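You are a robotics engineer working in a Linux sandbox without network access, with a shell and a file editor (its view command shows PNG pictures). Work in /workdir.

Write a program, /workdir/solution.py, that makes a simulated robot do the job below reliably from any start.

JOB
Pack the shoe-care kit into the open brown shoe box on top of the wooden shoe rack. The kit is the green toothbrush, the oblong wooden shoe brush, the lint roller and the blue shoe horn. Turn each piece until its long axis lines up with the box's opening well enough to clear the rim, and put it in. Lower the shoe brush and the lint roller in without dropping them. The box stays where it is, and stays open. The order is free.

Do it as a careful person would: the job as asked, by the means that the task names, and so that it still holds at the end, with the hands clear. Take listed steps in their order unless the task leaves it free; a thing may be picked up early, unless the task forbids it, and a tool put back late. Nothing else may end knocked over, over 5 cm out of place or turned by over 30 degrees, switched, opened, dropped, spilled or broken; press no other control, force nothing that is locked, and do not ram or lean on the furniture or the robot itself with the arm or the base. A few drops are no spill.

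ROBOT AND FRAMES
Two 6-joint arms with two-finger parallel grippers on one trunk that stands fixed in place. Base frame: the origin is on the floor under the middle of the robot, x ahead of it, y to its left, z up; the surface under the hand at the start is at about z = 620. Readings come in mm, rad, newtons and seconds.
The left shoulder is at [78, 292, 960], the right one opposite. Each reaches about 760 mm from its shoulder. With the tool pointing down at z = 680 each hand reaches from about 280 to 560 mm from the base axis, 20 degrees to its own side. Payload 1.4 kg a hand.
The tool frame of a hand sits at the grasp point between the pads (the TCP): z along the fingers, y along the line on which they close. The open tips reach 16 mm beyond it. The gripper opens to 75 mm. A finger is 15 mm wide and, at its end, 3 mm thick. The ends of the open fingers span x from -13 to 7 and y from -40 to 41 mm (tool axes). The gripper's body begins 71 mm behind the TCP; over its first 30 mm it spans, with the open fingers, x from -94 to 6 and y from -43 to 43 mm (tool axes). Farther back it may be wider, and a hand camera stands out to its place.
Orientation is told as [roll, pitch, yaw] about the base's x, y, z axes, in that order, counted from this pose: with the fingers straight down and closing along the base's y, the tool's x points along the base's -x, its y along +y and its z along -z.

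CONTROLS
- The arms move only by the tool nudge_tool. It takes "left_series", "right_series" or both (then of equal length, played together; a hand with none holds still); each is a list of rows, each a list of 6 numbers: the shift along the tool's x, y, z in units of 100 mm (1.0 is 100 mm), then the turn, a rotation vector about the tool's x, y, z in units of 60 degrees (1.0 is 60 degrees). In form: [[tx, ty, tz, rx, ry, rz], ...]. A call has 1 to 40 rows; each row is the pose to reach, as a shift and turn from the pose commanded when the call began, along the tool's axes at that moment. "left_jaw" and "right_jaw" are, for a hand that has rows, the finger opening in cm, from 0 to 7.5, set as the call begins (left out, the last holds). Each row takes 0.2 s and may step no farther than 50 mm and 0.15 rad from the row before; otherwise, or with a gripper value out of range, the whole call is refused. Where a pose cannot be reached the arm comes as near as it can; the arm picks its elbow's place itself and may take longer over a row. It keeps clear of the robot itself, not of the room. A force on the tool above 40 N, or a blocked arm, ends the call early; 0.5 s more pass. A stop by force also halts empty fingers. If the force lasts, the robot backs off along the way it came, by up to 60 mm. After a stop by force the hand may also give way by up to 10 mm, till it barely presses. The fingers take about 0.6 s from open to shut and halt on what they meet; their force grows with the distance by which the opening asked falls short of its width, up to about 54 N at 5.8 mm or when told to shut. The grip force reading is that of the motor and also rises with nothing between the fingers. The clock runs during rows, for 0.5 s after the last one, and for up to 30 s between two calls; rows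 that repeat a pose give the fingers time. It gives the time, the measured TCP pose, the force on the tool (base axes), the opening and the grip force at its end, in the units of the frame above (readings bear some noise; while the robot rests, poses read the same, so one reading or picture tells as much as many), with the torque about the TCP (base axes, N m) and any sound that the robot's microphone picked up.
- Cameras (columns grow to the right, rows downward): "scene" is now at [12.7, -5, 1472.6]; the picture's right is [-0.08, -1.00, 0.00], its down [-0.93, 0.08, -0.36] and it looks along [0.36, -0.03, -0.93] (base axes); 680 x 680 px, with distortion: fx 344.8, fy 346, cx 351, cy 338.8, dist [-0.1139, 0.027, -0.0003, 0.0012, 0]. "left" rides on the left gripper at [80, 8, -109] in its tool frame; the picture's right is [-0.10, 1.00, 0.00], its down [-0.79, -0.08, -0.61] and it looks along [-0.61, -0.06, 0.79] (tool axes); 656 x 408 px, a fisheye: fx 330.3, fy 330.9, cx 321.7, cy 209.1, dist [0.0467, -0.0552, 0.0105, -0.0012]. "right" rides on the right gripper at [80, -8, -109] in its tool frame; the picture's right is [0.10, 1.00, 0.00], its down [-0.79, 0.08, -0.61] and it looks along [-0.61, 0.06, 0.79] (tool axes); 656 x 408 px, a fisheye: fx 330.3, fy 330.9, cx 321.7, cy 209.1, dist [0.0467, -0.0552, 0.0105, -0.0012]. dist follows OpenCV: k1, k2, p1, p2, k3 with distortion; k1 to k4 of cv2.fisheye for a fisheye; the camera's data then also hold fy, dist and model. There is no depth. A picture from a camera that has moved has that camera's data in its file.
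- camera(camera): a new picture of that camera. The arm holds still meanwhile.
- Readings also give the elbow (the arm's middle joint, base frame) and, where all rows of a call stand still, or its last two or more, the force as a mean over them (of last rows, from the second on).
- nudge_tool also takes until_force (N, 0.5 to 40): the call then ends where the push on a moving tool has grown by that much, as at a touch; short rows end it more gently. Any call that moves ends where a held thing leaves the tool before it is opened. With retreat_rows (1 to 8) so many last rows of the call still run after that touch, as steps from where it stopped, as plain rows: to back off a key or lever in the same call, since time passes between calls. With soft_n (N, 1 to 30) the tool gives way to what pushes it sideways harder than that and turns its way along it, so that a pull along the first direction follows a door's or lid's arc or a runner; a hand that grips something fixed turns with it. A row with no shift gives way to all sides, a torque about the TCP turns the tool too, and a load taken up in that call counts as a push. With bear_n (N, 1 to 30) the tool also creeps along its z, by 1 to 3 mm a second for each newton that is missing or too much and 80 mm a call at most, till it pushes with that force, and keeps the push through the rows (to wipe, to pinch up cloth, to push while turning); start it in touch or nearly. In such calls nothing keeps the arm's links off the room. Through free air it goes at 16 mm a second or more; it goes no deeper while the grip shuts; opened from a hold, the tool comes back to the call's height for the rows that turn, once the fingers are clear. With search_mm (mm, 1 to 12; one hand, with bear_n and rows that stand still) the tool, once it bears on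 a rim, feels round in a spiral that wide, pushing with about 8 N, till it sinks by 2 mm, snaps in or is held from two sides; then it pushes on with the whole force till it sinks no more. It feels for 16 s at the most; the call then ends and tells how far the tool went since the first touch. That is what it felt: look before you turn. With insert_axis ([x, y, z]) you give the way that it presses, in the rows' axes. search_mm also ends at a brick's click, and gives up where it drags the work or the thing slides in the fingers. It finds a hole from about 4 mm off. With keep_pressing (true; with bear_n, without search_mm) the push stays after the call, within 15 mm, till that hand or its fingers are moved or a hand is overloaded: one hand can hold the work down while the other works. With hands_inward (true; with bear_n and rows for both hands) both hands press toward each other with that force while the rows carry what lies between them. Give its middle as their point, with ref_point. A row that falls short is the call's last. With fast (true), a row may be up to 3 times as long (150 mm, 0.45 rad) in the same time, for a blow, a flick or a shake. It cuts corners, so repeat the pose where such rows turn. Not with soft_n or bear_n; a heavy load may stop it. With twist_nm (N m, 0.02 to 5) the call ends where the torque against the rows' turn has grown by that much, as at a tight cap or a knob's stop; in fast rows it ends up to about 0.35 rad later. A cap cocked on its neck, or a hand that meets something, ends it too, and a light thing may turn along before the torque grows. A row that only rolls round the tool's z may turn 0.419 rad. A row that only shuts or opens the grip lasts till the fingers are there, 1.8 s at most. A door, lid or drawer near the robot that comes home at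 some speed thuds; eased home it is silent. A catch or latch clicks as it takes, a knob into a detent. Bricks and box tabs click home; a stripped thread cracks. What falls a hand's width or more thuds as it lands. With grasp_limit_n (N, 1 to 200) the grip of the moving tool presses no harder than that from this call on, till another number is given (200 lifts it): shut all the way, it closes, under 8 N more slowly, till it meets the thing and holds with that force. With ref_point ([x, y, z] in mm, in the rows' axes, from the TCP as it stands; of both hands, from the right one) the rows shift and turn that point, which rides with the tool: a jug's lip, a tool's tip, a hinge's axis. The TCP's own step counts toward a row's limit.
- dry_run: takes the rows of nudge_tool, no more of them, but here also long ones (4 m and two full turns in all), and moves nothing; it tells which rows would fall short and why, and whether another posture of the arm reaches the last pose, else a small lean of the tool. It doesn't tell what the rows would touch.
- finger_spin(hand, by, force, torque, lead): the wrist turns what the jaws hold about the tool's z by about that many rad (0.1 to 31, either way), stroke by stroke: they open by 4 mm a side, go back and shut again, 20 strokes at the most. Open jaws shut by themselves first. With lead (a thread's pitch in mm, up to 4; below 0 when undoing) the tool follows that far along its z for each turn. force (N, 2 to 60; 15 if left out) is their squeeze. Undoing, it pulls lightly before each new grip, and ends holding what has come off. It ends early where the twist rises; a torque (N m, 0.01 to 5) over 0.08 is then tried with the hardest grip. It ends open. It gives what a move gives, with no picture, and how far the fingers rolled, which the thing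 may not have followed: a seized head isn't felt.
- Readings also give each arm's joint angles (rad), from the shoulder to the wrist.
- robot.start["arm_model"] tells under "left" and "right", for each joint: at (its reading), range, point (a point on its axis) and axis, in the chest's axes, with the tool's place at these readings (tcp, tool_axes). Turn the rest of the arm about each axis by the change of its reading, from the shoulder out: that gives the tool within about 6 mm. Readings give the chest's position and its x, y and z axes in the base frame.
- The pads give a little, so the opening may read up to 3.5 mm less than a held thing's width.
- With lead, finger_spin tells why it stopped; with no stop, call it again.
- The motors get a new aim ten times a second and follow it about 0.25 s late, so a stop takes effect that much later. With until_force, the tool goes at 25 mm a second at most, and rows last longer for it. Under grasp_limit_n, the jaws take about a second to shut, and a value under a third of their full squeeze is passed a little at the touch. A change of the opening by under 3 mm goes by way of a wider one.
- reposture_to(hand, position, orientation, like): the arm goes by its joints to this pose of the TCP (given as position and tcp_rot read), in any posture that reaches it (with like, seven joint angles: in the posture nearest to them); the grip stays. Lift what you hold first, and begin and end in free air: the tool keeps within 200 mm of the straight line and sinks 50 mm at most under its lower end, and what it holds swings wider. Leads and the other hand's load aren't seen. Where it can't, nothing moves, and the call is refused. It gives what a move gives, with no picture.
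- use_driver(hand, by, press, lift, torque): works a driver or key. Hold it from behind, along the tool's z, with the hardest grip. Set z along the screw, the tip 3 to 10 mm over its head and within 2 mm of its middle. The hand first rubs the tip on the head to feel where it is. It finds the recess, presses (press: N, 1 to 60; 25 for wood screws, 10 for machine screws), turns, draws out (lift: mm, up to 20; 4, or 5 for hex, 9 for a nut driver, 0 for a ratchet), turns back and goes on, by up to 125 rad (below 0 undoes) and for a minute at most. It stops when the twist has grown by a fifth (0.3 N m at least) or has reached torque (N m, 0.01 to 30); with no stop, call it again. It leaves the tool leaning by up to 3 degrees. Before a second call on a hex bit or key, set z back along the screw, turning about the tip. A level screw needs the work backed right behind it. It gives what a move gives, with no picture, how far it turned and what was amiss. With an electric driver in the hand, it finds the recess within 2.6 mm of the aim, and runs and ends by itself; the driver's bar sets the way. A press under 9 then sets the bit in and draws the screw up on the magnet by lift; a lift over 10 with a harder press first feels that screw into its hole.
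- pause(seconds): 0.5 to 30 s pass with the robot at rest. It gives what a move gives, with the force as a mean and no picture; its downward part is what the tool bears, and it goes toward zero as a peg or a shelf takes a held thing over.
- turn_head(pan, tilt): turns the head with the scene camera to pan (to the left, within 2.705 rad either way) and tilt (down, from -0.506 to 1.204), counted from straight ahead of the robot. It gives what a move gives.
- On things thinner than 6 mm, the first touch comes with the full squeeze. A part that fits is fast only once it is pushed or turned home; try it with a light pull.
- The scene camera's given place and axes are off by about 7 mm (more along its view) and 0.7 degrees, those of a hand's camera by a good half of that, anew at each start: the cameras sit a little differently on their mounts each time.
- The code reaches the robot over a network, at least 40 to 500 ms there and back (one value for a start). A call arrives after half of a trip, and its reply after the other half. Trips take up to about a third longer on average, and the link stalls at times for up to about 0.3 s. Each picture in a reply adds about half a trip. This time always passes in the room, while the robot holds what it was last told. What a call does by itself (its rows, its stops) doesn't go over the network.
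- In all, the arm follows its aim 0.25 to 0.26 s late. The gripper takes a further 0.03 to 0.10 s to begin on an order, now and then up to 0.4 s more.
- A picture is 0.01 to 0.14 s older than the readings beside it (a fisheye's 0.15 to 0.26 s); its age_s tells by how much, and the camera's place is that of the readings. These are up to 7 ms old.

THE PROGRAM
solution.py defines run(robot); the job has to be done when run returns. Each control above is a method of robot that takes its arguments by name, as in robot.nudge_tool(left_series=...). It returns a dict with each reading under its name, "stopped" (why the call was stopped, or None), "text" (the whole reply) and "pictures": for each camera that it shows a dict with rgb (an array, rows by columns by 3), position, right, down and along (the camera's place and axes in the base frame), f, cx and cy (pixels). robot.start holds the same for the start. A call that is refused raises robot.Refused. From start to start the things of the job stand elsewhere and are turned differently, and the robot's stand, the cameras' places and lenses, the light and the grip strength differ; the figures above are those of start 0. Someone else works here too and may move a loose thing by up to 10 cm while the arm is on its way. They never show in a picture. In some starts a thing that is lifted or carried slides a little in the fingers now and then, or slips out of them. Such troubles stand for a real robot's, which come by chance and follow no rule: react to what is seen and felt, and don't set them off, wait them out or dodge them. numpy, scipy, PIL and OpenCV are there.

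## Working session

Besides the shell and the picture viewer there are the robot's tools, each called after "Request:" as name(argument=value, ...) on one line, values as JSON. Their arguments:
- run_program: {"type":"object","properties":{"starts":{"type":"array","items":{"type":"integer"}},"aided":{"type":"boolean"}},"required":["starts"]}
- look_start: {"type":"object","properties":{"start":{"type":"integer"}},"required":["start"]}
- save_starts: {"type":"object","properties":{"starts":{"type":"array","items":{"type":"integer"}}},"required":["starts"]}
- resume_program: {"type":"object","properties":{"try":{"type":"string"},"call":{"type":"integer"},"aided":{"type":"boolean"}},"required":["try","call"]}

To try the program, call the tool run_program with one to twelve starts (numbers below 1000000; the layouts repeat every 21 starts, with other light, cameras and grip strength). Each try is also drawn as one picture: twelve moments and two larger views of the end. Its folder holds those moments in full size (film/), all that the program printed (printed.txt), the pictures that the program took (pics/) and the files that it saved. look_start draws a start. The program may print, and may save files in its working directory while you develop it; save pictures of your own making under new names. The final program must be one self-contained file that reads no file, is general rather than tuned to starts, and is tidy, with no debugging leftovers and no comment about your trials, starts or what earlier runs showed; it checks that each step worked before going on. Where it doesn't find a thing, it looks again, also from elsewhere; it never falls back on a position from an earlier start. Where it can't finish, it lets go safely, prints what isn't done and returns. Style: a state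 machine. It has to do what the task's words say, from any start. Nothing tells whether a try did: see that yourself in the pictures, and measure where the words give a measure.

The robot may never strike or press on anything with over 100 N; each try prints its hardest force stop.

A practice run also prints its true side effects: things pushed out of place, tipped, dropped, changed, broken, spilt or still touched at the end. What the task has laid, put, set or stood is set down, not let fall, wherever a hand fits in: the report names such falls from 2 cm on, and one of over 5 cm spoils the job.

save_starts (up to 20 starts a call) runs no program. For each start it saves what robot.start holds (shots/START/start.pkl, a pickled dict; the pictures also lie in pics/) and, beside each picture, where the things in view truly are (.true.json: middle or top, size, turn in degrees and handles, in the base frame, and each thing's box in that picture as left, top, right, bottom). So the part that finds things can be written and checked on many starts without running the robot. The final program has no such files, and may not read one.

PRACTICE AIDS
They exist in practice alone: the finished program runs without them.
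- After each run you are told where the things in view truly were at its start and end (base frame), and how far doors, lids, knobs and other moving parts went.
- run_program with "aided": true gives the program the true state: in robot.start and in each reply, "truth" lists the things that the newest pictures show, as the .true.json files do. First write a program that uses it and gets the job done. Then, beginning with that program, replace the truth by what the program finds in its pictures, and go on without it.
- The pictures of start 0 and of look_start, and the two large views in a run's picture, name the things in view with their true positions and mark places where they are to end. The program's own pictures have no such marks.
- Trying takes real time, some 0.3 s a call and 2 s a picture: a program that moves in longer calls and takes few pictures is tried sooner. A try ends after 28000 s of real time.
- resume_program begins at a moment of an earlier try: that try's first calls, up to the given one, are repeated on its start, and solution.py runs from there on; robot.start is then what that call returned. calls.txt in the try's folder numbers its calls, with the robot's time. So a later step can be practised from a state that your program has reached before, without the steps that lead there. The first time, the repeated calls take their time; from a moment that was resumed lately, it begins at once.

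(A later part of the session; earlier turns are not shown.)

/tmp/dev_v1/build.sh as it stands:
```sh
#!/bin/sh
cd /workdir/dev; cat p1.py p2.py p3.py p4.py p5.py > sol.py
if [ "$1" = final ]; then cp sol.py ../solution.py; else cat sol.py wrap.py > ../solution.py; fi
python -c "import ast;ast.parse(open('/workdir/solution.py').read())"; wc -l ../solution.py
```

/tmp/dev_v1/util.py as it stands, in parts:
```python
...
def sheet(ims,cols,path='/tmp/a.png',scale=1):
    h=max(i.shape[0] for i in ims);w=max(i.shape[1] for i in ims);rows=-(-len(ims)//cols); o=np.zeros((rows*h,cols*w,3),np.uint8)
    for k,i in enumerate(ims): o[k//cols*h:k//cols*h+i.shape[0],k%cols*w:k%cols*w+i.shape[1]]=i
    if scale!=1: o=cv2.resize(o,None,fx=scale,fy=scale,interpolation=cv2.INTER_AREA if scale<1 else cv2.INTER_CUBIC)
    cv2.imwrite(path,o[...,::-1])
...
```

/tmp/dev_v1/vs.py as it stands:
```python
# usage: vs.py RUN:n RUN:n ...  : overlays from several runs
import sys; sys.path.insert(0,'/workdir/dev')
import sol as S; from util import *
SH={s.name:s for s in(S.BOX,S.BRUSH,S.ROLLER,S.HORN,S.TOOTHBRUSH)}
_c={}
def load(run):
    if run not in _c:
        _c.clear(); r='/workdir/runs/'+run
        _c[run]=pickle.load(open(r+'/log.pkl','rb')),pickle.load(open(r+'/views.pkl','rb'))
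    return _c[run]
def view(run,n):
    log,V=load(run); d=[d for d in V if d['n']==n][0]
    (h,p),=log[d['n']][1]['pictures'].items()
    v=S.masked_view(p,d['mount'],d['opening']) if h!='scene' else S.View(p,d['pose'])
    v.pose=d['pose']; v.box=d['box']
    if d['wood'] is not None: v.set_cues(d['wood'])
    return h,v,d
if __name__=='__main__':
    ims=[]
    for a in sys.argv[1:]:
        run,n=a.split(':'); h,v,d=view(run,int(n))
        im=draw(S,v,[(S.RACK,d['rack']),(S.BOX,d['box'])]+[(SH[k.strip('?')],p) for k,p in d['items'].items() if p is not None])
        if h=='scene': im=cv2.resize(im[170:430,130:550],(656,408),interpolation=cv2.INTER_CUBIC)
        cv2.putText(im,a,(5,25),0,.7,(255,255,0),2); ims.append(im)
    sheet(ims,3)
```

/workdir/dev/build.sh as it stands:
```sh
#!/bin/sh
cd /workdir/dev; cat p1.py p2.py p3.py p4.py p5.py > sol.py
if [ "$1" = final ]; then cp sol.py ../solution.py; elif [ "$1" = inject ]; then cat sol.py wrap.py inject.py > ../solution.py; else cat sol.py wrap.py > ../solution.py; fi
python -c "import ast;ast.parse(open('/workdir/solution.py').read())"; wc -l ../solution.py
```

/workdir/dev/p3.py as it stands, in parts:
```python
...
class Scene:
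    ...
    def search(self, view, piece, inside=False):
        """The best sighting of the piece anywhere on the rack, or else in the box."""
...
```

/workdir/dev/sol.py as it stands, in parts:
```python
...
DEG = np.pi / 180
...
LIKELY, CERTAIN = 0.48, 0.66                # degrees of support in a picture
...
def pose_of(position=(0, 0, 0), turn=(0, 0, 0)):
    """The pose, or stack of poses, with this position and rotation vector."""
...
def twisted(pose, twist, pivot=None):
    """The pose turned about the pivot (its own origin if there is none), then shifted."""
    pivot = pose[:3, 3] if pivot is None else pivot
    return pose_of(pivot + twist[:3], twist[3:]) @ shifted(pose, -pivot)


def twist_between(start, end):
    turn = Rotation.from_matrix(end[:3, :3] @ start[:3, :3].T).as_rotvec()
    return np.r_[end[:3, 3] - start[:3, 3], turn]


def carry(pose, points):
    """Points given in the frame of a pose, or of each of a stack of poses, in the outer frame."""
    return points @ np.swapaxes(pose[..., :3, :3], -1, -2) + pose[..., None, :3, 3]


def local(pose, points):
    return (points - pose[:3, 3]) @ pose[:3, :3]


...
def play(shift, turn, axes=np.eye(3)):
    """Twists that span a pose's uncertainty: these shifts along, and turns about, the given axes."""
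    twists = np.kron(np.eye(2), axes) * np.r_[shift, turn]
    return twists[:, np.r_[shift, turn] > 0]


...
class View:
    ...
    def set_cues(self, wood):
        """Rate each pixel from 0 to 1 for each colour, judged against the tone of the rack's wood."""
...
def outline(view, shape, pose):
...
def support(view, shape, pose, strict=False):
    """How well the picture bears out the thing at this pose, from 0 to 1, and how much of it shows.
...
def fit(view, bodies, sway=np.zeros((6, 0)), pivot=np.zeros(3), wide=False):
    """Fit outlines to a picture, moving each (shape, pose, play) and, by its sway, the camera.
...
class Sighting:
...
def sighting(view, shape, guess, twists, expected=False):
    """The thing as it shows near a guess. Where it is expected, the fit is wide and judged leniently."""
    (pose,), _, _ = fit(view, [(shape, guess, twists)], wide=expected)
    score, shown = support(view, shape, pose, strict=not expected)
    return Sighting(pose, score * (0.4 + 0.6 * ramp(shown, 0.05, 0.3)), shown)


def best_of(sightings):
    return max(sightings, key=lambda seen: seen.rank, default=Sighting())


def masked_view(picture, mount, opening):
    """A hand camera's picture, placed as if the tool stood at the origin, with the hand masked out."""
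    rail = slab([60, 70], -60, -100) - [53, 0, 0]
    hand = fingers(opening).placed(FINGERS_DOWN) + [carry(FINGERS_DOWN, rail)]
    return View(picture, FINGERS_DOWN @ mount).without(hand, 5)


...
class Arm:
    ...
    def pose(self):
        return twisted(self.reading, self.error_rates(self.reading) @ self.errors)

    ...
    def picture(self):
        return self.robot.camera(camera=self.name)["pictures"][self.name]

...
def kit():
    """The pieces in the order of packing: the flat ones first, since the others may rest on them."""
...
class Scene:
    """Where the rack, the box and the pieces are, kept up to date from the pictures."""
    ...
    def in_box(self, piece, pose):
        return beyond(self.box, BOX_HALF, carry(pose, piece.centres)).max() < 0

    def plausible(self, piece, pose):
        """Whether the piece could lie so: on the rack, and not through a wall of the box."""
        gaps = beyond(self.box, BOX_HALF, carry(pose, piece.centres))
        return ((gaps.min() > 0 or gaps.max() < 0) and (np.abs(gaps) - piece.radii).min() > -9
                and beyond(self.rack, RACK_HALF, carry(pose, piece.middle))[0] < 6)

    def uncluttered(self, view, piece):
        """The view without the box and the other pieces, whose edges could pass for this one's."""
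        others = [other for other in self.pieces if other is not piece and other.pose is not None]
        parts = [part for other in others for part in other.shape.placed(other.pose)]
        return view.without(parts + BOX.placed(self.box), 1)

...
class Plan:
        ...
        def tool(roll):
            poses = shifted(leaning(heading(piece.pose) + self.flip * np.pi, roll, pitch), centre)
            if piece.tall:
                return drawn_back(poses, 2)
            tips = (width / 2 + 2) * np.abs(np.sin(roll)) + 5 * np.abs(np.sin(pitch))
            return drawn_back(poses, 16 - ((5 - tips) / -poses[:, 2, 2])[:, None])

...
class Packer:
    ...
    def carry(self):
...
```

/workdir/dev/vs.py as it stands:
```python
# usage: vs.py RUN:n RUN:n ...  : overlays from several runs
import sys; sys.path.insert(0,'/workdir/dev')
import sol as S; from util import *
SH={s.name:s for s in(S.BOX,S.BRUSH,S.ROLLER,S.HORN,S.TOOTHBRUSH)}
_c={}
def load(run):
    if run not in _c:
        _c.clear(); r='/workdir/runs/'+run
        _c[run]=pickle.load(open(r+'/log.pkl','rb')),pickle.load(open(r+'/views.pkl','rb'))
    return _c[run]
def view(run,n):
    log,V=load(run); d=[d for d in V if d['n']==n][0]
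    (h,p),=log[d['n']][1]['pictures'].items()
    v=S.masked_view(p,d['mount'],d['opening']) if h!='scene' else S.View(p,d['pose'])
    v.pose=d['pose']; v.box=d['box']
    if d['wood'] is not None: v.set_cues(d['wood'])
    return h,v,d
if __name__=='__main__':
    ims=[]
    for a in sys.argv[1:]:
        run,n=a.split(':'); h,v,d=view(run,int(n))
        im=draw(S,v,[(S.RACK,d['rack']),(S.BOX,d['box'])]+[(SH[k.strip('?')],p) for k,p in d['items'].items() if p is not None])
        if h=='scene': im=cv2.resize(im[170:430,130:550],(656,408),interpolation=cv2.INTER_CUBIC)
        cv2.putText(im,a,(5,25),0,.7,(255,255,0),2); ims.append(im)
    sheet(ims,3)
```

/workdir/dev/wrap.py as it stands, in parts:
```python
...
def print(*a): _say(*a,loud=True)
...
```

```bash
cd /workdir/runs; python - <<'E'
import re,glob
for f in sorted(glob.glob('01[0-248]_*/trace.txt')):
    L=open(f).read().split('\n')
    for i,l in enumerate(L):
        m=re.search(r'held (\w+(?: \w+)?) +(NONE)? *change \[(.*?)\] \[(.*?)\]',l)
        if m:
            d=[float(x) for x in m[3].split()]; r=[float(x) for x in m[4].split()]
            if m[2] or abs(r[1])>5 or max(map(abs,d))>8: print(f[:18],l[:150])
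        if 'BACK_OFF' in l: print(f[:18],'   BACKOFF', L[i-1][:150])
E
```

```text
010_start0/trace.t    BACKOFF [47 t82]   search toothbrush  [ 346 -273  628  114] 0.89/0.56 truth [357.0, -287.0, 628.0] 113.0 tilt 0
010_start1/trace.t [85 t158]   held lint roller  change [ 1.3  0.2 -1.8] [-0.   7.3  0. ] 0.73/0.20 [467 312 791 -99] truth [472.0, 315.0, 779.0] -98.0 tilt 9
010_start3/trace.t    BACKOFF [18 t34]   search shoe horn  [ 319 -247  628  -92] 0.90/0.58 truth [318.0, -243.0, 628.0] 268.0 tilt 0
010_start4/trace.t [27 t47]   held shoe horn  change [-9.1  2.1  0.8] [ 0.  -0.3 -2.6] 0.84/0.65 [ 340 -213  778   87] truth [340.0, -214.0, 779.0] 87.0 tilt 3
010_start5/trace.t [87 t170]   held lint roller  change [ 0.4  0.4 -0.1] [ 0.   5.1 -0.7] 0.73/0.22 [456 304 789 -91] truth [457.0, 305.0, 789.0] -90.0 tilt 2
011_start11/trace.    BACKOFF [50 t92]   track toothbrush True [ 444 -191  628 -177] 0.87/0.46 truth [449.0, -195.0, 628.0] -177.0 tilt 0
011_start12/trace.    BACKOFF [81 t148]   search lint roller  [544 397 646  44] 0.18/1.00 truth [540.0, 248.0, 646.0] -49.0 tilt 18
011_start13/trace.    BACKOFF [18 t37]   search shoe horn  [ 379 -195  628  119] 0.91/0.72 truth [383.0, -198.0, 628.0] 118.0 tilt 0
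011_start14/trace. [85 t177]   held lint roller  change [ 3.3 -0.5  3.8] [-0.   8.5  0.3] 0.69/0.28 [490 239 783 -79] truth [493.0, 238.0, 787.0] -80.0 tilt 2
011_start6/trace.t    BACKOFF [114 t207]   track shoe brush True [353 271 641  99] 0.85/0.59 truth [364.0, 266.0, 641.0] -81.0 tilt 0
011_start8/trace.t    BACKOFF [80 t149]   search lint roller  [565 385 646  66] 0.25/0.69 truth [505.0, 276.0, 646.0] -92.0 tilt 18
011_start9/trace.t [88 t152]   held lint roller  change [3.2 0.8 6.7] [ 0.   6.6 -0.1] 0.78/0.27 [431  50 804  12] truth [442.0, 57.0, 810.0] 12.0 tilt 8
012_start10/trace. [179 t234]   held shoe brush  change [54.3  0.4  8.5] [-0.   1.6  0.3] 0.70/0.43 [366 199 798  54] truth [404.0, 233.0, 793.0] 54.0 tilt 1
012_start13/trace. [134 t215]   held lint roller  change [ 3.3 -0.   9.9] [-0.1  8.9  0.3] 0.81/0.27 [441  34 794  -3] truth [453.0, 36.0, 803.0] -2.0 tilt 16
012_start20/trace. [177 t292]   held shoe brush  change [10.8 -0.5 -5.3] [ 0.  -0.3 -0.7] 0.69/0.55 [375 323 800 124] truth [377.0, 314.0, 794.0] 124.0 tilt 0
012_start22/trace. [130 t178]   held lint roller  change [ 4.4 -0.5  7.7] [ 0.  13.2 -0. ] 0.71/0.26 [474 320 788 -98] truth [467.0, 315.0, 797.0] -99.0 tilt 1
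012_start22/trace.    BACKOFF [173 t234]   track shoe brush True [349 356 641  81] 0.66/0.59 truth [336.0, 303.0, 641.0] -99.0 tilt 0
014_start1001/trac [133 t192]   held lint roller  change [ 3.5 -0.5  7. ] [ 0.  10.7  0.1] 0.77/0.26 [497 241 789 -78] truth [476.0, 239.0, 796.0] -79.0 tilt 1
014_start250006/tr    BACKOFF [169 t217]   track shoe brush True [323 238 641  81] 0.83/0.90 truth [330.0, 246.0, 641.0] -100.0 tilt 0
014_start555508/tr    BACKOFF [23 t32]   search shoe horn  [ 337 -192  628 -112] 0.80/0.70 truth [330.0, -199.0, 628.0] 248.0 tilt 0
018_start2100/trac    BACKOFF [23 t32]   search shoe horn  [ 530 -285  628  -90] 0.91/0.80 
018_start2100/trac [192 t254]   held shoe horn  change [ 7.8  0.6 14.9] [-0.  -5.2  0.2] 0.76/0.44 [ 517 -289  765  -89] 
018_start2108/trac    BACKOFF [74 t112]   track toothbrush True [ 374 -277  628   34] 0.81/0.99 
018_start2109/trac [131 t219]   held lint roller  change [ 1.7 -0.1  3.8] [-0.1  5.6  0.3] 0.77/0.31 [443  65 797   8] 
018_start2110/trac [140 t181]   held lint roller  change [  0.4  -0.6 -14.1] [  0.1 -12.3   0.3] 0.73/0.19 [505 -65 708 -91] 
018_start2110/trac    BACKOFF [203 t255]   track shoe brush True [381 180 641  53] 0.75/0.56 
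018_start2110/trac    BACKOFF [226 t280]   track shoe brush True [380 179 641  53] 0.77/0.57 
018_start2111/trac    BACKOFF [75 t96]   search toothbrush  [ 480 -256  628 -176] 0.90/0.62 
```

```bash
cd /workdir/dev && cat > t45.py <<'E'
import sys; sys.path.insert(0,'/workdir/dev')
from vs import *
ims=[]
for a in sys.argv[1:]:
    run,n=a.split(':'); h,v,d=view(run,int(n))
    im=v.picture['rgb']; im=np.clip(im*(130/im.mean()),0,255).astype(np.uint8).copy()
    im[v.free<.5]=im[v.free<.5]//2+np.uint8([40,0,40])
    big=cv2.resize(im,None,fx=2.5,fy=2.5,interpolation=cv2.INTER_CUBIC)
    for k,p in d['items'].items():
        for u in S.outline(v,SH[k],p).pixels: cv2.circle(big,tuple(((u+.5)*2.5).round().astype(int)),2,(255,0,0),-1)
    cv2.putText(big,a,(560,25),0,.7,(255,255,0),2)
    ims.append(big[:950,550:1100])
sheet(ims,4)
E
python t45.py 018_start2110:130 018_start2110:132 018_start2110:140 018_start2110:156
```

```text
(no output)
```

View /tmp/a.png

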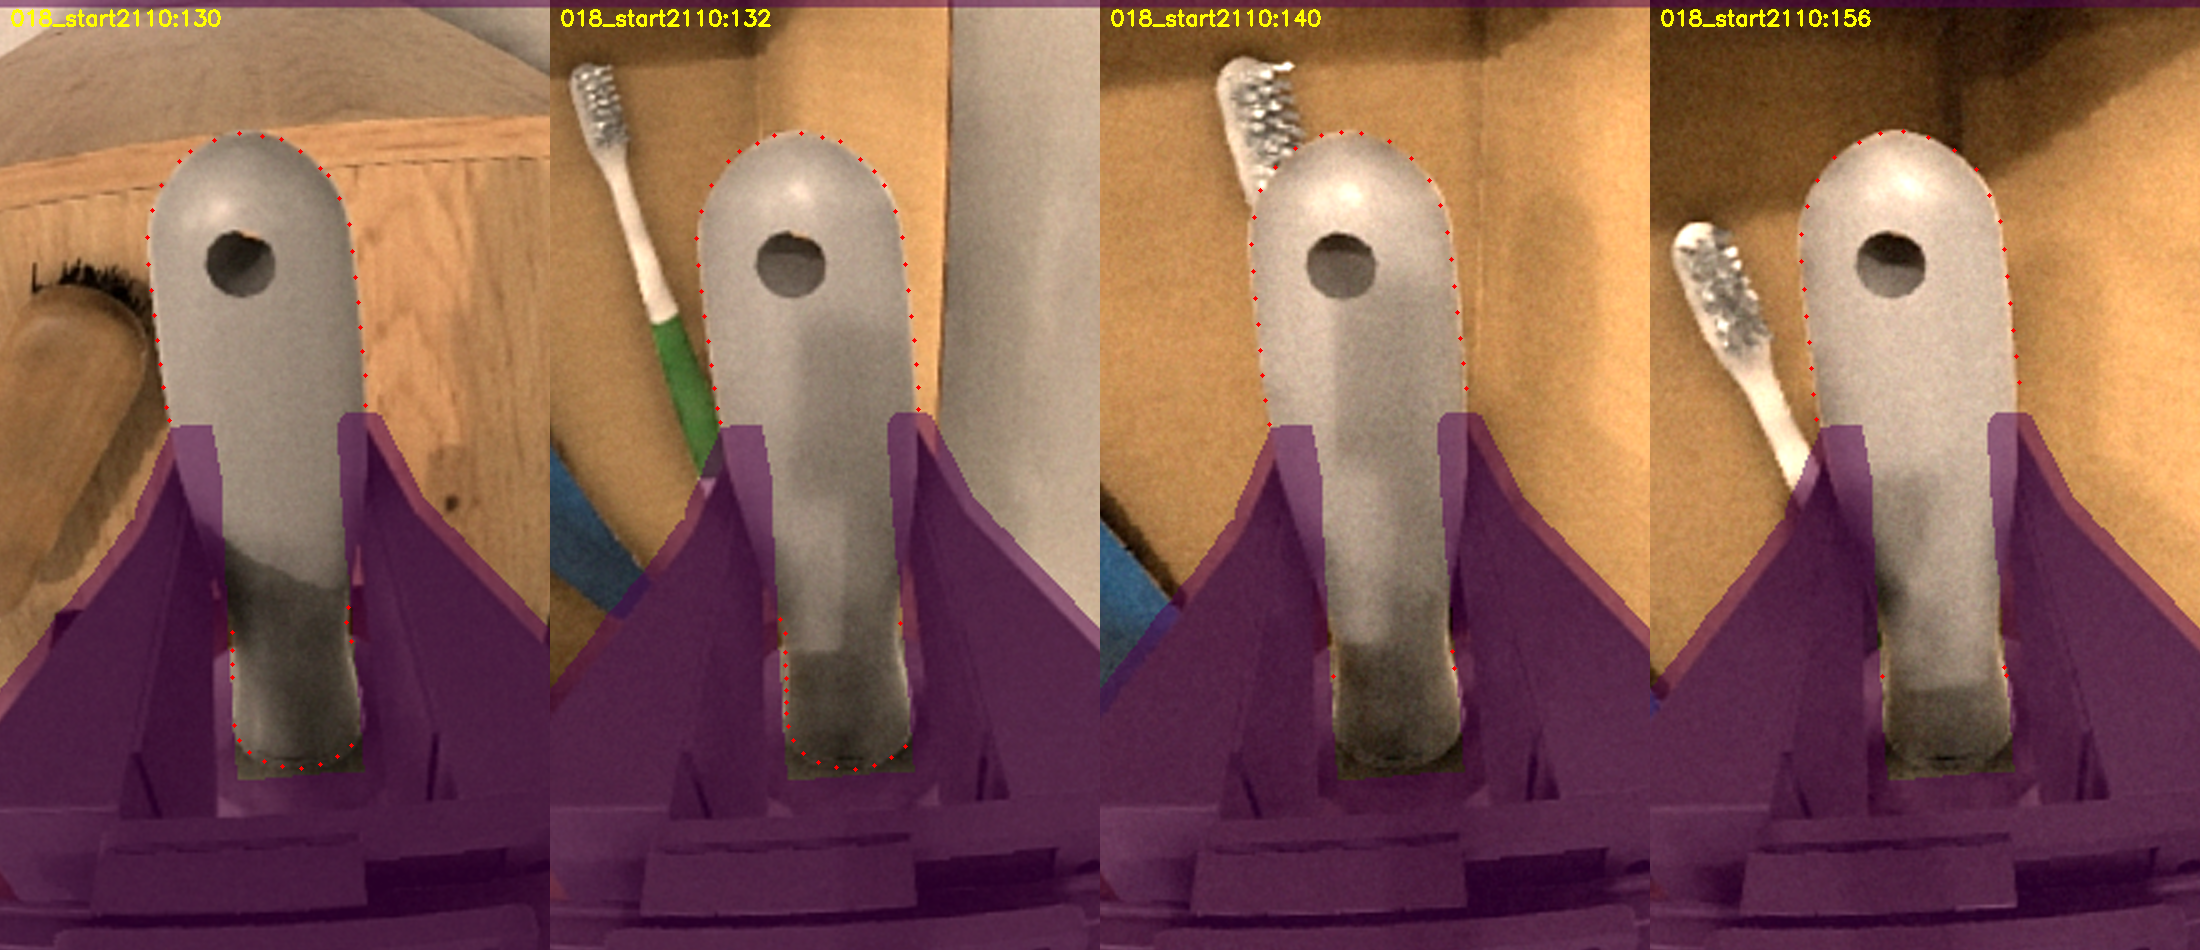

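```bash
cd /workdir/dev && ./build.sh >/dev/null && cat > t46.py <<'E'
# collect held views: (run, n, k, name, prior held, logged result, view data)
import sys,re,glob,os; sys.path.insert(0,'/workdir/dev')
from vs import *
out=[]
for r in sorted(sum((glob.glob('/workdir/runs/%s_*'%r) for r in sys.argv[1:]),[])):
    run=os.path.basename(r)
    if not os.path.exists(r+'/views.pkl'): continue
    k=0; last=None
    for l in open(r+'/trace.txt'):
        if l.rstrip().endswith('LIFT'): k=0
        m=re.search(r'\[(\d+) t\d+\] +held (.*?) +(NONE )?change \[(.*?)\] \[(.*?)\]',l)
        if not m: continue
        k+=1; n=int(m[1]); name=m[2].strip()
        try: h,v,d=view(run,n)
        except Exception as e: print(run,n,e); continue
        if 'tool' not in d: continue
        q=np.linalg.inv(d['tool'])@d['items'][name]
        tw=np.r_[np.array(m[4].split(),float),np.radians(np.array(m[5].split(),float))]
        prior=S.twisted(q,-tw) if k==1 else last
        last=q
        pic={kk:vv for kk,vv in v.picture.items()}
        out.append(dict(run=run,n=n,k=k,name=name,prior=prior,got=q,d={kk:d[kk] for kk in('pose','box','wood','mount','opening','tool','truth','rack')},pic=pic))
pickle.dump(out,open('/tmp/held.pkl','wb')); print(len(out))
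E
time python t46.py 012 013 014 015 016 017 018; ls -la /tmp/held.pkl; free -g
```

```text
711
-rw-r--r-- 1 agent agent 572549304 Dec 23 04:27 /tmp/held.pkl
               total        used        free      shared  buff/cache   available
Mem:               3           0           1           0           2           3
Swap:              0           0           0
real	0m24.186s
user	0m16.239s
sys	0m5.086s
```

```bash
cd /workdir/dev && cat > t47.py <<'E'
import sys; sys.path.insert(0,'/workdir/dev')
from vs import *
H=pickle.load(open('/tmp/held.pkl','rb'))
def mk(e):
    d=e['d']; v=S.masked_view(e['pic'],d['mount'],d['opening']); v.pose=d['pose']; v.box=d['box']; v.set_cues(d['wood']); v.cues['block']=v.cues['brown']; return v
if __name__=='__main__':
  rows=[]
  for e in H:
    if e['k']==1: continue
    v=mk(e); sh=SH[e['name']]; T=e['d']['tool']
    a=S.support(v,sh,T@e['prior']); b=S.support(v,sh,T@e['got']); tw=S.twist_between(e['prior'],e['got'])
    disp=np.linalg.norm(S.carry(e['prior'],sh.points)-S.carry(e['got'],sh.points),axis=1).max()
    rows.append((e['run'],e['n'],e['name'],a[0],a[1],b[0],b[1],disp,np.degrees(tw[4])))
  for name in('lint roller','shoe brush','shoe horn','toothbrush'):
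    R=[r for r in rows if r[2]==name and r[0][:3] in('012','014','018')]
    g=np.array([r[5]-r[3] for r in R]); print(name,len(R),'gain pct',np.percentile(g,[5,50,90,97,100]),'disp',np.percentile([r[7] for r in R],[50,90,97,100]),'prev',np.percentile([r[3] for r in R],[0,3,10,50]))
  for r in rows:
    if r[7]>6: print('%-16s %3d %-12s prev %.2f/%.2f new %.2f/%.2f disp %.0f droop %.0f'%r)
E
time python t47.py
```

```text
lint roller 74 gain pct [-0.02  0.02  0.08  0.13  0.19] disp [ 2.3   6.21 14.85 37.8 ] prev [0.44 0.58 0.62 0.75]
shoe brush 77 gain pct [-0.01  0.01  0.04  0.12  0.2 ] disp [2.   3.82 8.81 9.88] prev [0.65 0.7  0.75 0.85]
shoe horn 72 gain pct [-0.01  0.    0.02  0.05  0.11] disp [2.01 3.75 6.15 8.77] prev [0.75 0.77 0.79 0.87]
toothbrush 68 gain pct [-0.01  0.    0.01  0.02  0.04] disp [1.83 3.62 5.08 6.4 ] prev [0.7  0.75 0.82 0.86]
012_start10      181 shoe brush   prev 0.73/0.42 new 0.77/0.39 disp 10 droop -3
012_start13      134 lint roller  prev 0.73/0.27 new 0.62/0.30 disp 28 droop 9
012_start13      142 lint roller  prev 0.51/0.30 new 0.59/0.29 disp 7 droop 2
012_start28      175 shoe brush   prev 0.81/0.45 new 0.85/0.51 disp 9 droop 5
012_start28      183 shoe brush   prev 0.87/0.52 new 0.77/0.50 disp 10 droop 4
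013_start23      188 lint roller  prev 0.75/0.39 new 0.79/0.40 disp 9 droop -2
013_start24      137 lint roller  prev 0.24/0.33 new 0.86/0.32 disp 34 droop -13
013_start27      194 lint roller  prev 0.72/0.26 new 0.60/0.28 disp 29 droop 9
013_start27      242 shoe brush   prev 0.84/0.47 new 0.87/0.40 disp 17 droop -6
013_start30      119 toothbrush   prev 0.86/0.45 new 0.88/0.44 disp 7 droop 3
013_start30      186 lint roller  prev 0.63/0.16 new 0.34/0.47 disp 168 droop 50
013_start32      120 lint roller  prev 0.22/0.39 new 0.66/0.35 disp 47 droop -18
013_start33      123 lint roller  prev 0.68/0.31 new 0.61/0.30 disp 11 droop 3
013_start36      146 toothbrush   prev 0.85/0.43 new 0.88/0.41 disp 11 droop 6
014_start100     178 shoe brush   prev 0.68/0.54 new 0.83/0.61 disp 9 droop 5
014_start1001    135 lint roller  prev 0.74/0.31 new 0.69/0.30 disp 14 droop -4
015_start40      178 lint roller  prev 0.55/0.27 new 0.63/0.29 disp 7 droop -2
015_start44      119 lint roller  prev 0.25/0.31 new 0.35/0.31 disp 14 droop -5
015_start44      124 lint roller  prev 0.29/0.31 new 0.42/0.29 disp 11 droop 4
015_start44      133 lint roller  prev 0.38/0.29 new 0.34/0.32 disp 34 droop 12
015_start44      139 lint roller  prev 0.30/0.32 new 0.41/0.30 disp 32 droop -12
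015_start44      146 lint roller  prev 0.40/0.29 new 0.45/0.28 disp 8 droop 3
015_start47      170 lint roller  prev 0.68/0.32 new 0.73/0.28 disp 10 droop -2
018_start2100    194 shoe horn    prev 0.75/0.45 new 0.80/0.45 disp 9 droop -3
018_start2100    202 shoe horn    prev 0.78/0.45 new 0.77/0.44 disp 7 droop -2
018_start2101     37 shoe horn    prev 0.88/0.45 new 0.91/0.45 disp 6 droop 2
018_start2101    146 lint roller  prev 0.62/0.36 new 0.70/0.30 disp 14 droop -5
018_start2109     85 toothbrush   prev 0.84/0.56 new 0.88/0.53 disp 6 droop 3
018_start2109    131 lint roller  prev 0.74/0.30 new 0.77/0.31 disp 15 droop 6
018_start2110    140 lint roller  prev 0.59/0.30 new 0.73/0.19 disp 38 droop -12
018_start2110    145 lint roller  prev 0.66/0.19 new 0.64/0.19 disp 6 droop 2
018_start2110    147 lint roller  prev 0.77/0.18 new 0.77/0.17 disp 12 droop -3
real	0m12.129s
user	0m11.461s
sys	0m0.573s
```

```bash
cd /workdir/dev && sed -i 's/^# collect.*//' t46.py && python t46.py 010 011 012 013 014 015 016 017 018 && cat > t48.py <<'E'
# replay the chain of held looks with a variant of held_pose; compare with the truth
import sys,importlib; sys.path.insert(0,'/workdir/dev')
from t47 import *
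import hv
variant=getattr(hv,sys.argv[1]); names=sys.argv[2].split(',') if len(sys.argv)>2 else None
P={p.name:p for p in S.kit()}
res=[]; cur=None
for e in H:
    if names and not any(n in e['name'] for n in names): continue
    if e['k']==1: cur=e['prior']; first=cur
    v=mk(e); T=e['d']['tool']
    q=variant(None,v,P[e['name']],T,cur)
    new=cur if q is None else q
    sh=SH[e['name']]
    step=np.linalg.norm(S.carry(new,sh.points)-S.carry(cur,sh.points),axis=1).max()
    tr=e['d']['truth']; err=np.full(3,np.nan)
    if e['name'] in tr and 'shoe box' in tr:
        off=e['d']['box'][:3,3]-np.r_[tr['shoe box']['centre'][:2],620]
        W=T@new; dlt=W[:3,3]-off-np.array(tr[e['name']]['centre']); err=np.array([dlt@W[:3,0],dlt@W[:3,1],dlt[2]])
    res.append((e['run'],e['n'],e['k'],e['name'],step,err,q is None,np.degrees(S.twist_between(first,new)[4]))); cur=new
pickle.dump(res,open('/tmp/res_%s.pkl'%sys.argv[1],'wb'))
nat=lambda r:r[0][:3] in('010','011','012','014','018')
for name in P:
    R=[r for r in res if r[3]==name and nat(r)]
    if not R: continue
    E=np.array([r[5] for r in R]); E=E[~np.isnan(E[:,0])]
    print(name,len(R),'later steps',np.percentile([r[4] for r in R if r[2]>1],[50,90,97,100]),'along',np.percentile(np.abs(E[:,0]),[50,90,100]),'z',np.percentile(E[:,2],[0,5,50,95,100]),'none',sum(r[6] for r in R))
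for r in res:
    if abs(r[5][0])>14 or abs(r[5][2])>6.5 or (r[2]>1 and r[4]>12) or r[6]: print(r[0],r[1],r[2],r[3],'step %.0f'%r[4],r[5].round(),'NONE'*r[6],'droop %.0f'%r[7])
E
cat > hv.py <<'E'
from sol import *
base=Scene.held_pose
def make(bonus=0.03,hide=0.5,zplay=2.5,droop=7):
  def held_pose(self, view, piece, tool, held):
    score, before = support(view, piece.shape, tool @ held)
    def fitted(slide, droop_):
        guess = tool @ pose_of([slide, 0, 0], [0, droop_, 0]) @ held
        twists = play([10, 1.5, zplay], [0, droop * DEG, 1.5 * DEG], tool[:3, :3])
        twists[:3] += np.cross(twists[3:].T, guess[:3, 3] - tool[:3, 3]).T
        (pose,), _, _ = fit(view, [(piece.shape, guess, twists)], wide=True)
        score, shown = support(view, piece.shape, pose)
        slip = twist_between(np.eye(4), np.linalg.inv(held @ np.linalg.inv(pose) @ tool))
        return Sighting(pose, score - min(np.abs(slip) @ [0.002, 0, 0.006, 0, 0.2, 0]+hide*max(before-shown,0), 0.2), shown)
    down = -np.sign(carry(held, piece.middle)[0, 0])
    small = [(0, 0), (-20, 0), (20, 0), (0, -0.3), (0, 0.3), (-40, 0), (40, 0)]
    large = itertools.product((-20, 0, 20), down * np.array([-0.6, 0.3, 0.55, 0.8, 1.05, 1.3, 1.55]))
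    best = Sighting(tool @ held, score + bonus, before)
    for slips in (small, large):
        best = best_of([best] + [fitted(*slip) for slip in slips])
        if best.score > CERTAIN:
            break
    return np.linalg.inv(tool) @ best.pose if best.score > 0.35 else None
  return held_pose
v1=make()
v2=make(0.06,0.0)
E
free -m; (time python t48.py base roller > /tmp/o_base.txt 2>&1) 2>&1 | grep real; cat /tmp/o_base.txt
```

```text
939
               total        used        free      shared  buff/cache   available
Mem:            3984         371        1665          13        2188        3612
Swap:              0           0           0
real	0m54.684s
lint roller 162 later steps [ 2.23  6.49 13.01 37.8 ] along [2.36 4.92 7.54] z [-4.94  0.64  3.54  5.45  7.05] none 0
010_start5 87 1 lint roller step 20 [-1. -2.  7.]  droop -5
010_start5 89 2 lint roller step 12 [-6. -1.  5.]  droop -1
012_start13 134 2 lint roller step 9 [-5.  1.  7.]  droop -3
013_start24 137 2 lint roller step 37 [-8.  1.  7.]  droop -14
013_start27 194 2 lint roller step 5 [ 4. -2.  8.]  droop -1
013_start30 178 2 lint roller step 30 [-4.  5. 15.]  droop -9
013_start30 186 3 lint roller step 113 [18.  3. 57.]  droop -43
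013_start30 188 4 lint roller step 1 [20.  3. 58.]  droop -43
013_start32 120 2 lint roller step 1 [3. 5. 7.]  droop -18
015_start40 178 3 lint roller step 28 [-4. -0. 13.]  droop -9
015_start44 119 2 lint roller step 210 [-31.  -6.  14.]  droop 73
015_start44 124 3 lint roller step 4 [-25.  -7.  12.]  droop 73
015_start44 126 4 lint roller step 1 [-28.  -8.  12.]  droop 73
015_start44 131 5 lint roller step 29 [-14.  -7.  12.]  droop 87
015_start44 133 6 lint roller step 4 [-11.  -7.  10.]  droop 88
015_start44 139 7 lint roller step 5 [-14. -10.   7.]  droop 90
015_start44 141 8 lint roller step 1 [-8. -6.  8.]  droop 89
015_start44 146 9 lint roller step 1 [-6. -6.  7.]  droop 90
015_start47 178 3 lint roller step 17 [-5. -1.  9.]  droop -5
015_start48 133 2 lint roller step 2 [-11.  -2.   7.]  droop 0
018_start2101 146 3 lint roller step 13 [nan nan nan]  droop -5
018_start2109 131 2 lint roller step 15 [nan nan nan]  droop 3
018_start2110 140 3 lint roller step 38 [nan nan nan]  droop -13
018_start2110 145 4 lint roller step 23 [nan nan nan]  droop -21
018_start2110 156 6 lint roller step 13 [nan nan nan]  droop -17
```

```bash
cd /workdir/dev && (python t48.py v1 roller > /tmp/o_v1.txt 2>&1; python t48.py v2 roller > /tmp/o_v2.txt 2>&1 ) & cd /workdir/dev && python t48.py base brush,horn > /tmp/o_base2.txt 2>&1; wait; cat /tmp/o_v1.txt /tmp/o_v2.txt /tmp/o_base2.txt
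```

```text
lint roller 162 later steps [ 0.    3.48  5.73 12.68] along [2.11 4.55 7.37] z [-5.68  0.42  3.2   5.02  7.46] none 0
010_start1 90 3 lint roller step 0 [-4.  0.  7.]  droop 7
010_start5 87 1 lint roller step 20 [-1. -2.  7.]  droop -5
010_start5 89 2 lint roller step 0 [-5. -0.  7.]  droop -5
013_start24 137 2 lint roller step 37 [-8.  1.  7.]  droop -14
013_start24 145 3 lint roller step 0 [-7. -2.  7.]  droop -14
013_start27 194 2 lint roller step 4 [ 3. -2.  7.]  droop -0
015_start44 119 2 lint roller step 230 [-9. -7.  9.]  droop 90
015_start44 124 3 lint roller step 3 [-4. -5.  8.]  droop 89
015_start44 126 4 lint roller step 0 [-8. -5.  9.]  droop 89
015_start44 131 5 lint roller step 0 [-8. -4.  8.]  droop 89
015_start44 133 6 lint roller step 0 [-9. -4.  8.]  droop 89
015_start44 139 7 lint roller step 0 [-17.  -8.   8.]  droop 89
015_start44 141 8 lint roller step 0 [-10.  -3.   9.]  droop 89
015_start44 146 9 lint roller step 0 [-8. -4.  9.]  droop 89
015_start48 133 2 lint roller step 0 [-10.  -2.   7.]  droop 1
018_start2110 140 3 lint roller step 13 [nan nan nan]  droop 5
lint roller 162 later steps [ 0.    3.92  6.46 35.28] along [2.05 4.64 7.37] z [-5.68  0.3   3.2   5.02  7.46] none 0
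010_start1 90 3 lint roller step 0 [-4.  0.  7.]  droop 7
010_start5 87 1 lint roller step 20 [-1. -2.  7.]  droop -5
010_start5 89 2 lint roller step 0 [-5. -0.  7.]  droop -5
013_start24 137 2 lint roller step 37 [-8.  1.  7.]  droop -14
013_start24 145 3 lint roller step 0 [-7. -2.  7.]  droop -14
013_start32 120 2 lint roller step 0 [3. 4. 7.]  droop -18
015_start44 119 2 lint roller step 230 [-9. -7.  9.]  droop 90
015_start44 124 3 lint roller step 0 [-4. -5.  9.]  droop 90
015_start44 126 4 lint roller step 0 [-8. -5. 10.]  droop 90
015_start44 131 5 lint roller step 0 [-8. -4.  9.]  droop 90
015_start44 133 6 lint roller step 0 [-9. -4.  9.]  droop 90
015_start44 139 7 lint roller step 0 [-17.  -8.   8.]  droop 90
015_start44 141 8 lint roller step 0 [-10.  -3.  10.]  droop 90
015_start44 146 9 lint roller step 0 [-8. -4. 10.]  droop 90
015_start48 133 2 lint roller step 0 [-10.  -2.   7.]  droop 1
018_start2110 140 3 lint roller step 35 [nan nan nan]  droop -11
shoe horn 163 later steps [1.71 3.89 4.9  8.63] along [ 2.76  4.88 11.64] z [-1.27 -0.69  1.37  2.97  3.67] none 0
toothbrush 165 later steps [1.44 3.7  4.57 5.76] along [2.61 6.19 9.04] z [-2.26 -0.26  2.61  5.15  5.86] none 0
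shoe brush 165 later steps [2.18 3.69 5.52 7.81] along [2.45 4.8  7.45] z [0.46 1.62 3.52 5.66 6.43] none 0
013_start26 147 1 toothbrush step 10 [-2. -4.  8.]  droop 5
013_start26 149 2 toothbrush step 3 [-3. -2. 10.]  droop 6
013_start26 158 3 toothbrush step 1 [-3. -2.  9.]  droop 6
013_start27 145 1 toothbrush step 6 [-2. -1.  7.]  droop 2
013_start27 147 2 toothbrush step 4 [ 0. -0. 10.]  droop 3
013_start27 156 3 toothbrush step 1 [-0.  1.  9.]  droop 3
013_start34 68 1 shoe horn step 0 [  7. -17. 159.] NONE droop 0
013_start34 70 2 shoe horn step 0 [-134. -214.  164.] NONE droop 0
013_start34 77 3 shoe horn step 0 [-133. -205.   62.] NONE droop 0
015_start30 132 1 toothbrush step 3 [-1. -0.  7.]  droop -0
015_start30 134 2 toothbrush step 3 [-2. -2.  9.]  droop 1
015_start30 141 3 toothbrush step 1 [-1. -1.  9.]  droop 1
```

```bash
cd /workdir/dev && cat >> hv.py <<'E'
v3=make(0.05,0.5)
E
cat > t49.py <<'E'
# collect the looks before a grip
import sys,re,glob,os; sys.path.insert(0,'/workdir/dev')
from vs import *
out=[]
for r in sorted(sum((glob.glob('/workdir/runs/%s_*'%r) for r in sys.argv[1:]),[])):
    run=os.path.basename(r)
    if not os.path.exists(r+'/views.pkl'): continue
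    log,V=load(run); byn={d['n']:d for d in V}
    state=None; k=0; known={}; packed=set(); cur=None
    for l in open(r+'/trace.txt'):
        m=re.match(r'\[(\d+) t\d+\] ([A-Z_]+) ',l)
        if m:
            state=m[2]
            if state=='APPROACH': k=0
            continue
        m=re.match(r'\[(\d+) t\d+\] +(track|search) (shoe horn|toothbrush|lint roller|shoe brush) +(inside|True|False)?.*?(\d\.\d\d)/',l)
        if not m: continue
        n=int(m[1]); name=m[3]; d=byn[n]
        if m[2]=='track':
            if state in('APPROACH','DESCEND') and name in known and 'tool' in d:
                k+=1
                if k==3 or (k==2 and name=='shoe brush'):
                    (h,p),=log[n][1]['pictures'].items()
                    out.append(dict(run=run,n=n,k=k,name=name,prior=known[name],got=d['items'][name],known=dict(known),pic=p,d={kk:d[kk] for kk in('pose','box','wood','mount','opening','tool','truth','rack')}))
            if m[4]=='True': known[name]=d['items'][name]
        elif float(m[5])>0.6 and name+'?'*(1+(m[4]=='inside')) in d['items']: known[name]=d['items'][name+'?'*(1+(m[4]=='inside'))]
pickle.dump(out,open('/tmp/look.pkl','wb')); print(len(out))
E
python t49.py 010 011 012 013 014 015 018 && cat > t50.py <<'E'
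import sys; sys.path.insert(0,'/workdir/dev')
from vs import *
import tv
H=pickle.load(open('/tmp/look.pkl','rb'))
variant=getattr(tv,sys.argv[1]); names=sys.argv[2].split(','); shifts=[int(x) for x in sys.argv[3].split(',')]
def mk(e):
    d=e['d']; v=S.masked_view(e['pic'],d['mount'],d['opening']); v.pose=d['pose']; v.box=d['box']; v.set_cues(d['wood']); return v
for s in shifts:
  errs=[]
  for e in H:
    if not any(n in e['name'] for n in names): continue
    sc=S.Scene(); sc.rack,sc.box=e['d']['rack'],e['d']['box']
    for p in sc.pieces: p.pose=e['known'].get(p.name)
    P=[p for p in sc.pieces if p.name==e['name']][0]
    tr=e['d']['truth']; ref=e['prior']
    if e['name'] in tr and 'shoe box' in tr:
        c=np.array(tr[e['name']]['centre'])+e['d']['box'][:3,3]-np.r_[tr['shoe box']['centre'][:2],620]
        if np.linalg.norm((c-ref[:3,3])[:2])>15: 
            if s==0: print('  moved',e['run'],e['n'],e['name'],(c-ref[:3,3]).round())
            continue
    P.pose=ref@S.pose_of([s,0,0])
    ok=variant(sc,mk(e),P,e['k']==3)
    err=S.local(ref,P.pose[:3,3])
    errs.append(abs(err[0]) if ok else 999)
    if not ok or abs(err[0])>10:
        if s==0: print('  ',e['run'],e['n'],e['k'],e['name'],ok,err.round())
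  errs=np.array(errs); print(sys.argv[1],'shift',s,len(errs),'lost',(errs==999).sum(),'wrong',((errs>15)&(errs<999)).sum(),'pct',np.percentile(errs[errs<15],[50,90,100]))
E
cat > tv.py <<'E'
from sol import *
def base(sc,view,piece,shaded): return sc.track(view,piece)
def make(brown,rank):
  def track(self, view, piece, shaded):
    if brown==2 or (brown and shaded): view.cues['block']=view.cues['brown']
    inside = self.in_box(piece, piece.pose)
    view = view if inside else self.uncluttered(view, piece)
    twists = play([7, 7, 5 * inside], [0, 0, 4 * DEG])
    best = sighting(view, piece.shape, piece.pose, twists, expected=True)
    best.score += 0.04
    for slide in (-80, -60, -40, -20, 20, 40, 60, 80):
        seen = sighting(view, piece.shape, best.pose @ pose_of([slide, 0, 0]), twists)
        if seen.score > best.score and (seen.rank>best.rank if rank else True) and seen.shown > 0.7 * best.shown and self.plausible(piece, seen.pose):
            best = seen
    if best.score + inside * piece.contrast > LIKELY and self.plausible(piece, best.pose):
        piece.pose = best.pose
    return piece.pose is best.pose
  return track
b=make(1,0); r=make(0,1); br=make(1,1)
E
(python t50.py base "shoe brush" 0,50,-50; python t50.py b "shoe brush" 0,50,-50) > /tmp/o1.txt 2>&1 &
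(python t50.py r "shoe brush" 0,50,-50; python t50.py br "shoe brush" 0,50,-50) > /tmp/o2.txt 2>&1; wait; cat /tmp/o1.txt /tmp/o2.txt
```

```text
417
  moved 011_start6 114 shoe brush [  0. -62.   0.]
   012_start22 173 3 shoe brush True [59.  1.  0.]
  moved 014_start250006 169 shoe brush [ -3. -53.   0.]
  moved 015_start34 301 shoe brush [-60. 150.   4.]
  moved 015_start34 323 shoe brush [-62. 149.   4.]
  moved 015_start34 339 shoe brush [-65. 149.   4.]
  moved 015_start34 355 shoe brush [-63. 148.   4.]
   018_start2110 203 3 shoe brush True [-45.  -0.   0.]
   018_start2110 226 3 shoe brush True [-46.  -0.   0.]
base shift 0 158 lost 0 wrong 3 pct [1.05 3.12 5.38]
base shift 50 158 lost 0 wrong 10 pct [1.31 4.71 8.57]
base shift -50 158 lost 0 wrong 19 pct [ 1.36  5.49 13.06]
  moved 011_start6 114 shoe brush [  0. -62.   0.]
  moved 014_start250006 169 shoe brush [ -3. -53.   0.]
  moved 015_start34 301 shoe brush [-60. 150.   4.]
  moved 015_start34 323 shoe brush [-62. 149.   4.]
  moved 015_start34 339 shoe brush [-65. 149.   4.]
  moved 015_start34 355 shoe brush [-63. 148.   4.]
b shift 0 158 lost 0 wrong 0 pct [0.98 3.21 5.48]
b shift 50 158 lost 0 wrong 3 pct [ 1.37  4.07 14.96]
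b shift -50 158 lost 0 wrong 5 pct [ 1.46  6.05 14.64]
  moved 011_start6 114 shoe brush [  0. -62.   0.]
  moved 014_start250006 169 shoe brush [ -3. -53.   0.]
  moved 015_start34 301 shoe brush [-60. 150.   4.]
  moved 015_start34 323 shoe brush [-62. 149.   4.]
  moved 015_start34 339 shoe brush [-65. 149.   4.]
  moved 015_start34 355 shoe brush [-63. 148.   4.]
   018_start2110 203 3 shoe brush True [-45.  -0.   0.]
   018_start2110 226 3 shoe brush True [-46.  -0.   0.]
r shift 0 158 lost 0 wrong 2 pct [1.05 3.22 5.81]
r shift 50 158 lost 0 wrong 10 pct [1.28 4.35 8.57]
r shift -50 158 lost 0 wrong 9 pct [ 1.44  6.53 13.51]
  moved 011_start6 114 shoe brush [  0. -62.   0.]
  moved 014_start250006 169 shoe brush [ -3. -53.   0.]
  moved 015_start34 301 shoe brush [-60. 150.   4.]
  moved 015_start34 323 shoe brush [-62. 149.   4.]
  moved 015_start34 339 shoe brush [-65. 149.   4.]
  moved 015_start34 355 shoe brush [-63. 148.   4.]
br shift 0 158 lost 0 wrong 0 pct [0.98 3.21 5.48]
br shift 50 158 lost 0 wrong 3 pct [ 1.35  4.07 14.96]
br shift -50 158 lost 0 wrong 2 pct [ 1.49  6.33 14.64]
```

```bash
cd /workdir/dev && echo "b2=make(2,1)" >> tv.py
(python t50.py base "horn,tooth,roller" 0,50,-50 | grep -v moved; python t48.py v3 roller) > /tmp/o1.txt 2>&1 &
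(python t50.py r "horn,tooth,roller" 0,50,-50 | grep -v moved; python t50.py b2 "shoe brush" 0,50,-50| grep -v moved) > /tmp/o2.txt 2>&1; wait; cat /tmp/o1.txt /tmp/o2.txt
```

```text
   013_start34 115 3 shoe horn False [0. 0. 0.]
   013_start34 162 3 shoe horn False [0. 0. 0.]
base shift 0 252 lost 2 wrong 0 pct [0.46 2.54 5.42]
base shift 50 252 lost 41 wrong 0 pct [ 0.48  1.57 14.16]
base shift -50 252 lost 46 wrong 7 pct [ 0.59  8.32 14.9 ]
lint roller 162 later steps [0.   3.66 5.73 7.53] along [2.05 4.64 7.37] z [-5.68  0.3   3.2   5.2   7.46] none 0
010_start1 90 3 lint roller step 0 [-4.  0.  7.]  droop 7
010_start5 87 1 lint roller step 20 [-1. -2.  7.]  droop -5
010_start5 89 2 lint roller step 0 [-5. -0.  7.]  droop -5
013_start24 137 2 lint roller step 37 [-8.  1.  7.]  droop -14
013_start24 145 3 lint roller step 0 [-7. -2.  7.]  droop -14
015_start44 119 2 lint roller step 230 [-9. -7.  9.]  droop 90
015_start44 124 3 lint roller step 0 [-4. -5.  9.]  droop 90
015_start44 126 4 lint roller step 0 [-8. -5. 10.]  droop 90
015_start44 131 5 lint roller step 0 [-8. -4.  9.]  droop 90
015_start44 133 6 lint roller step 0 [-9. -4.  9.]  droop 90
015_start44 139 7 lint roller step 0 [-17.  -8.   8.]  droop 90
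015_start44 141 8 lint roller step 0 [-10.  -3.  10.]  droop 90
015_start44 146 9 lint roller step 0 [-8. -4. 10.]  droop 90
015_start48 133 2 lint roller step 0 [-10.  -2.   7.]  droop 1
   013_start34 115 3 shoe horn False [0. 0. 0.]
   013_start34 162 3 shoe horn False [0. 0. 0.]
r shift 0 252 lost 2 wrong 0 pct [0.46 2.54 5.42]
r shift 50 252 lost 41 wrong 0 pct [ 0.48  1.6  14.16]
r shift -50 252 lost 43 wrong 5 pct [ 0.61  8.88 14.9 ]
b2 shift 0 158 lost 0 wrong 0 pct [1.   3.21 5.48]
b2 shift 50 158 lost 0 wrong 3 pct [ 1.35  4.07 14.96]
b2 shift -50 158 lost 0 wrong 3 pct [ 1.64  6.86 14.64]
```

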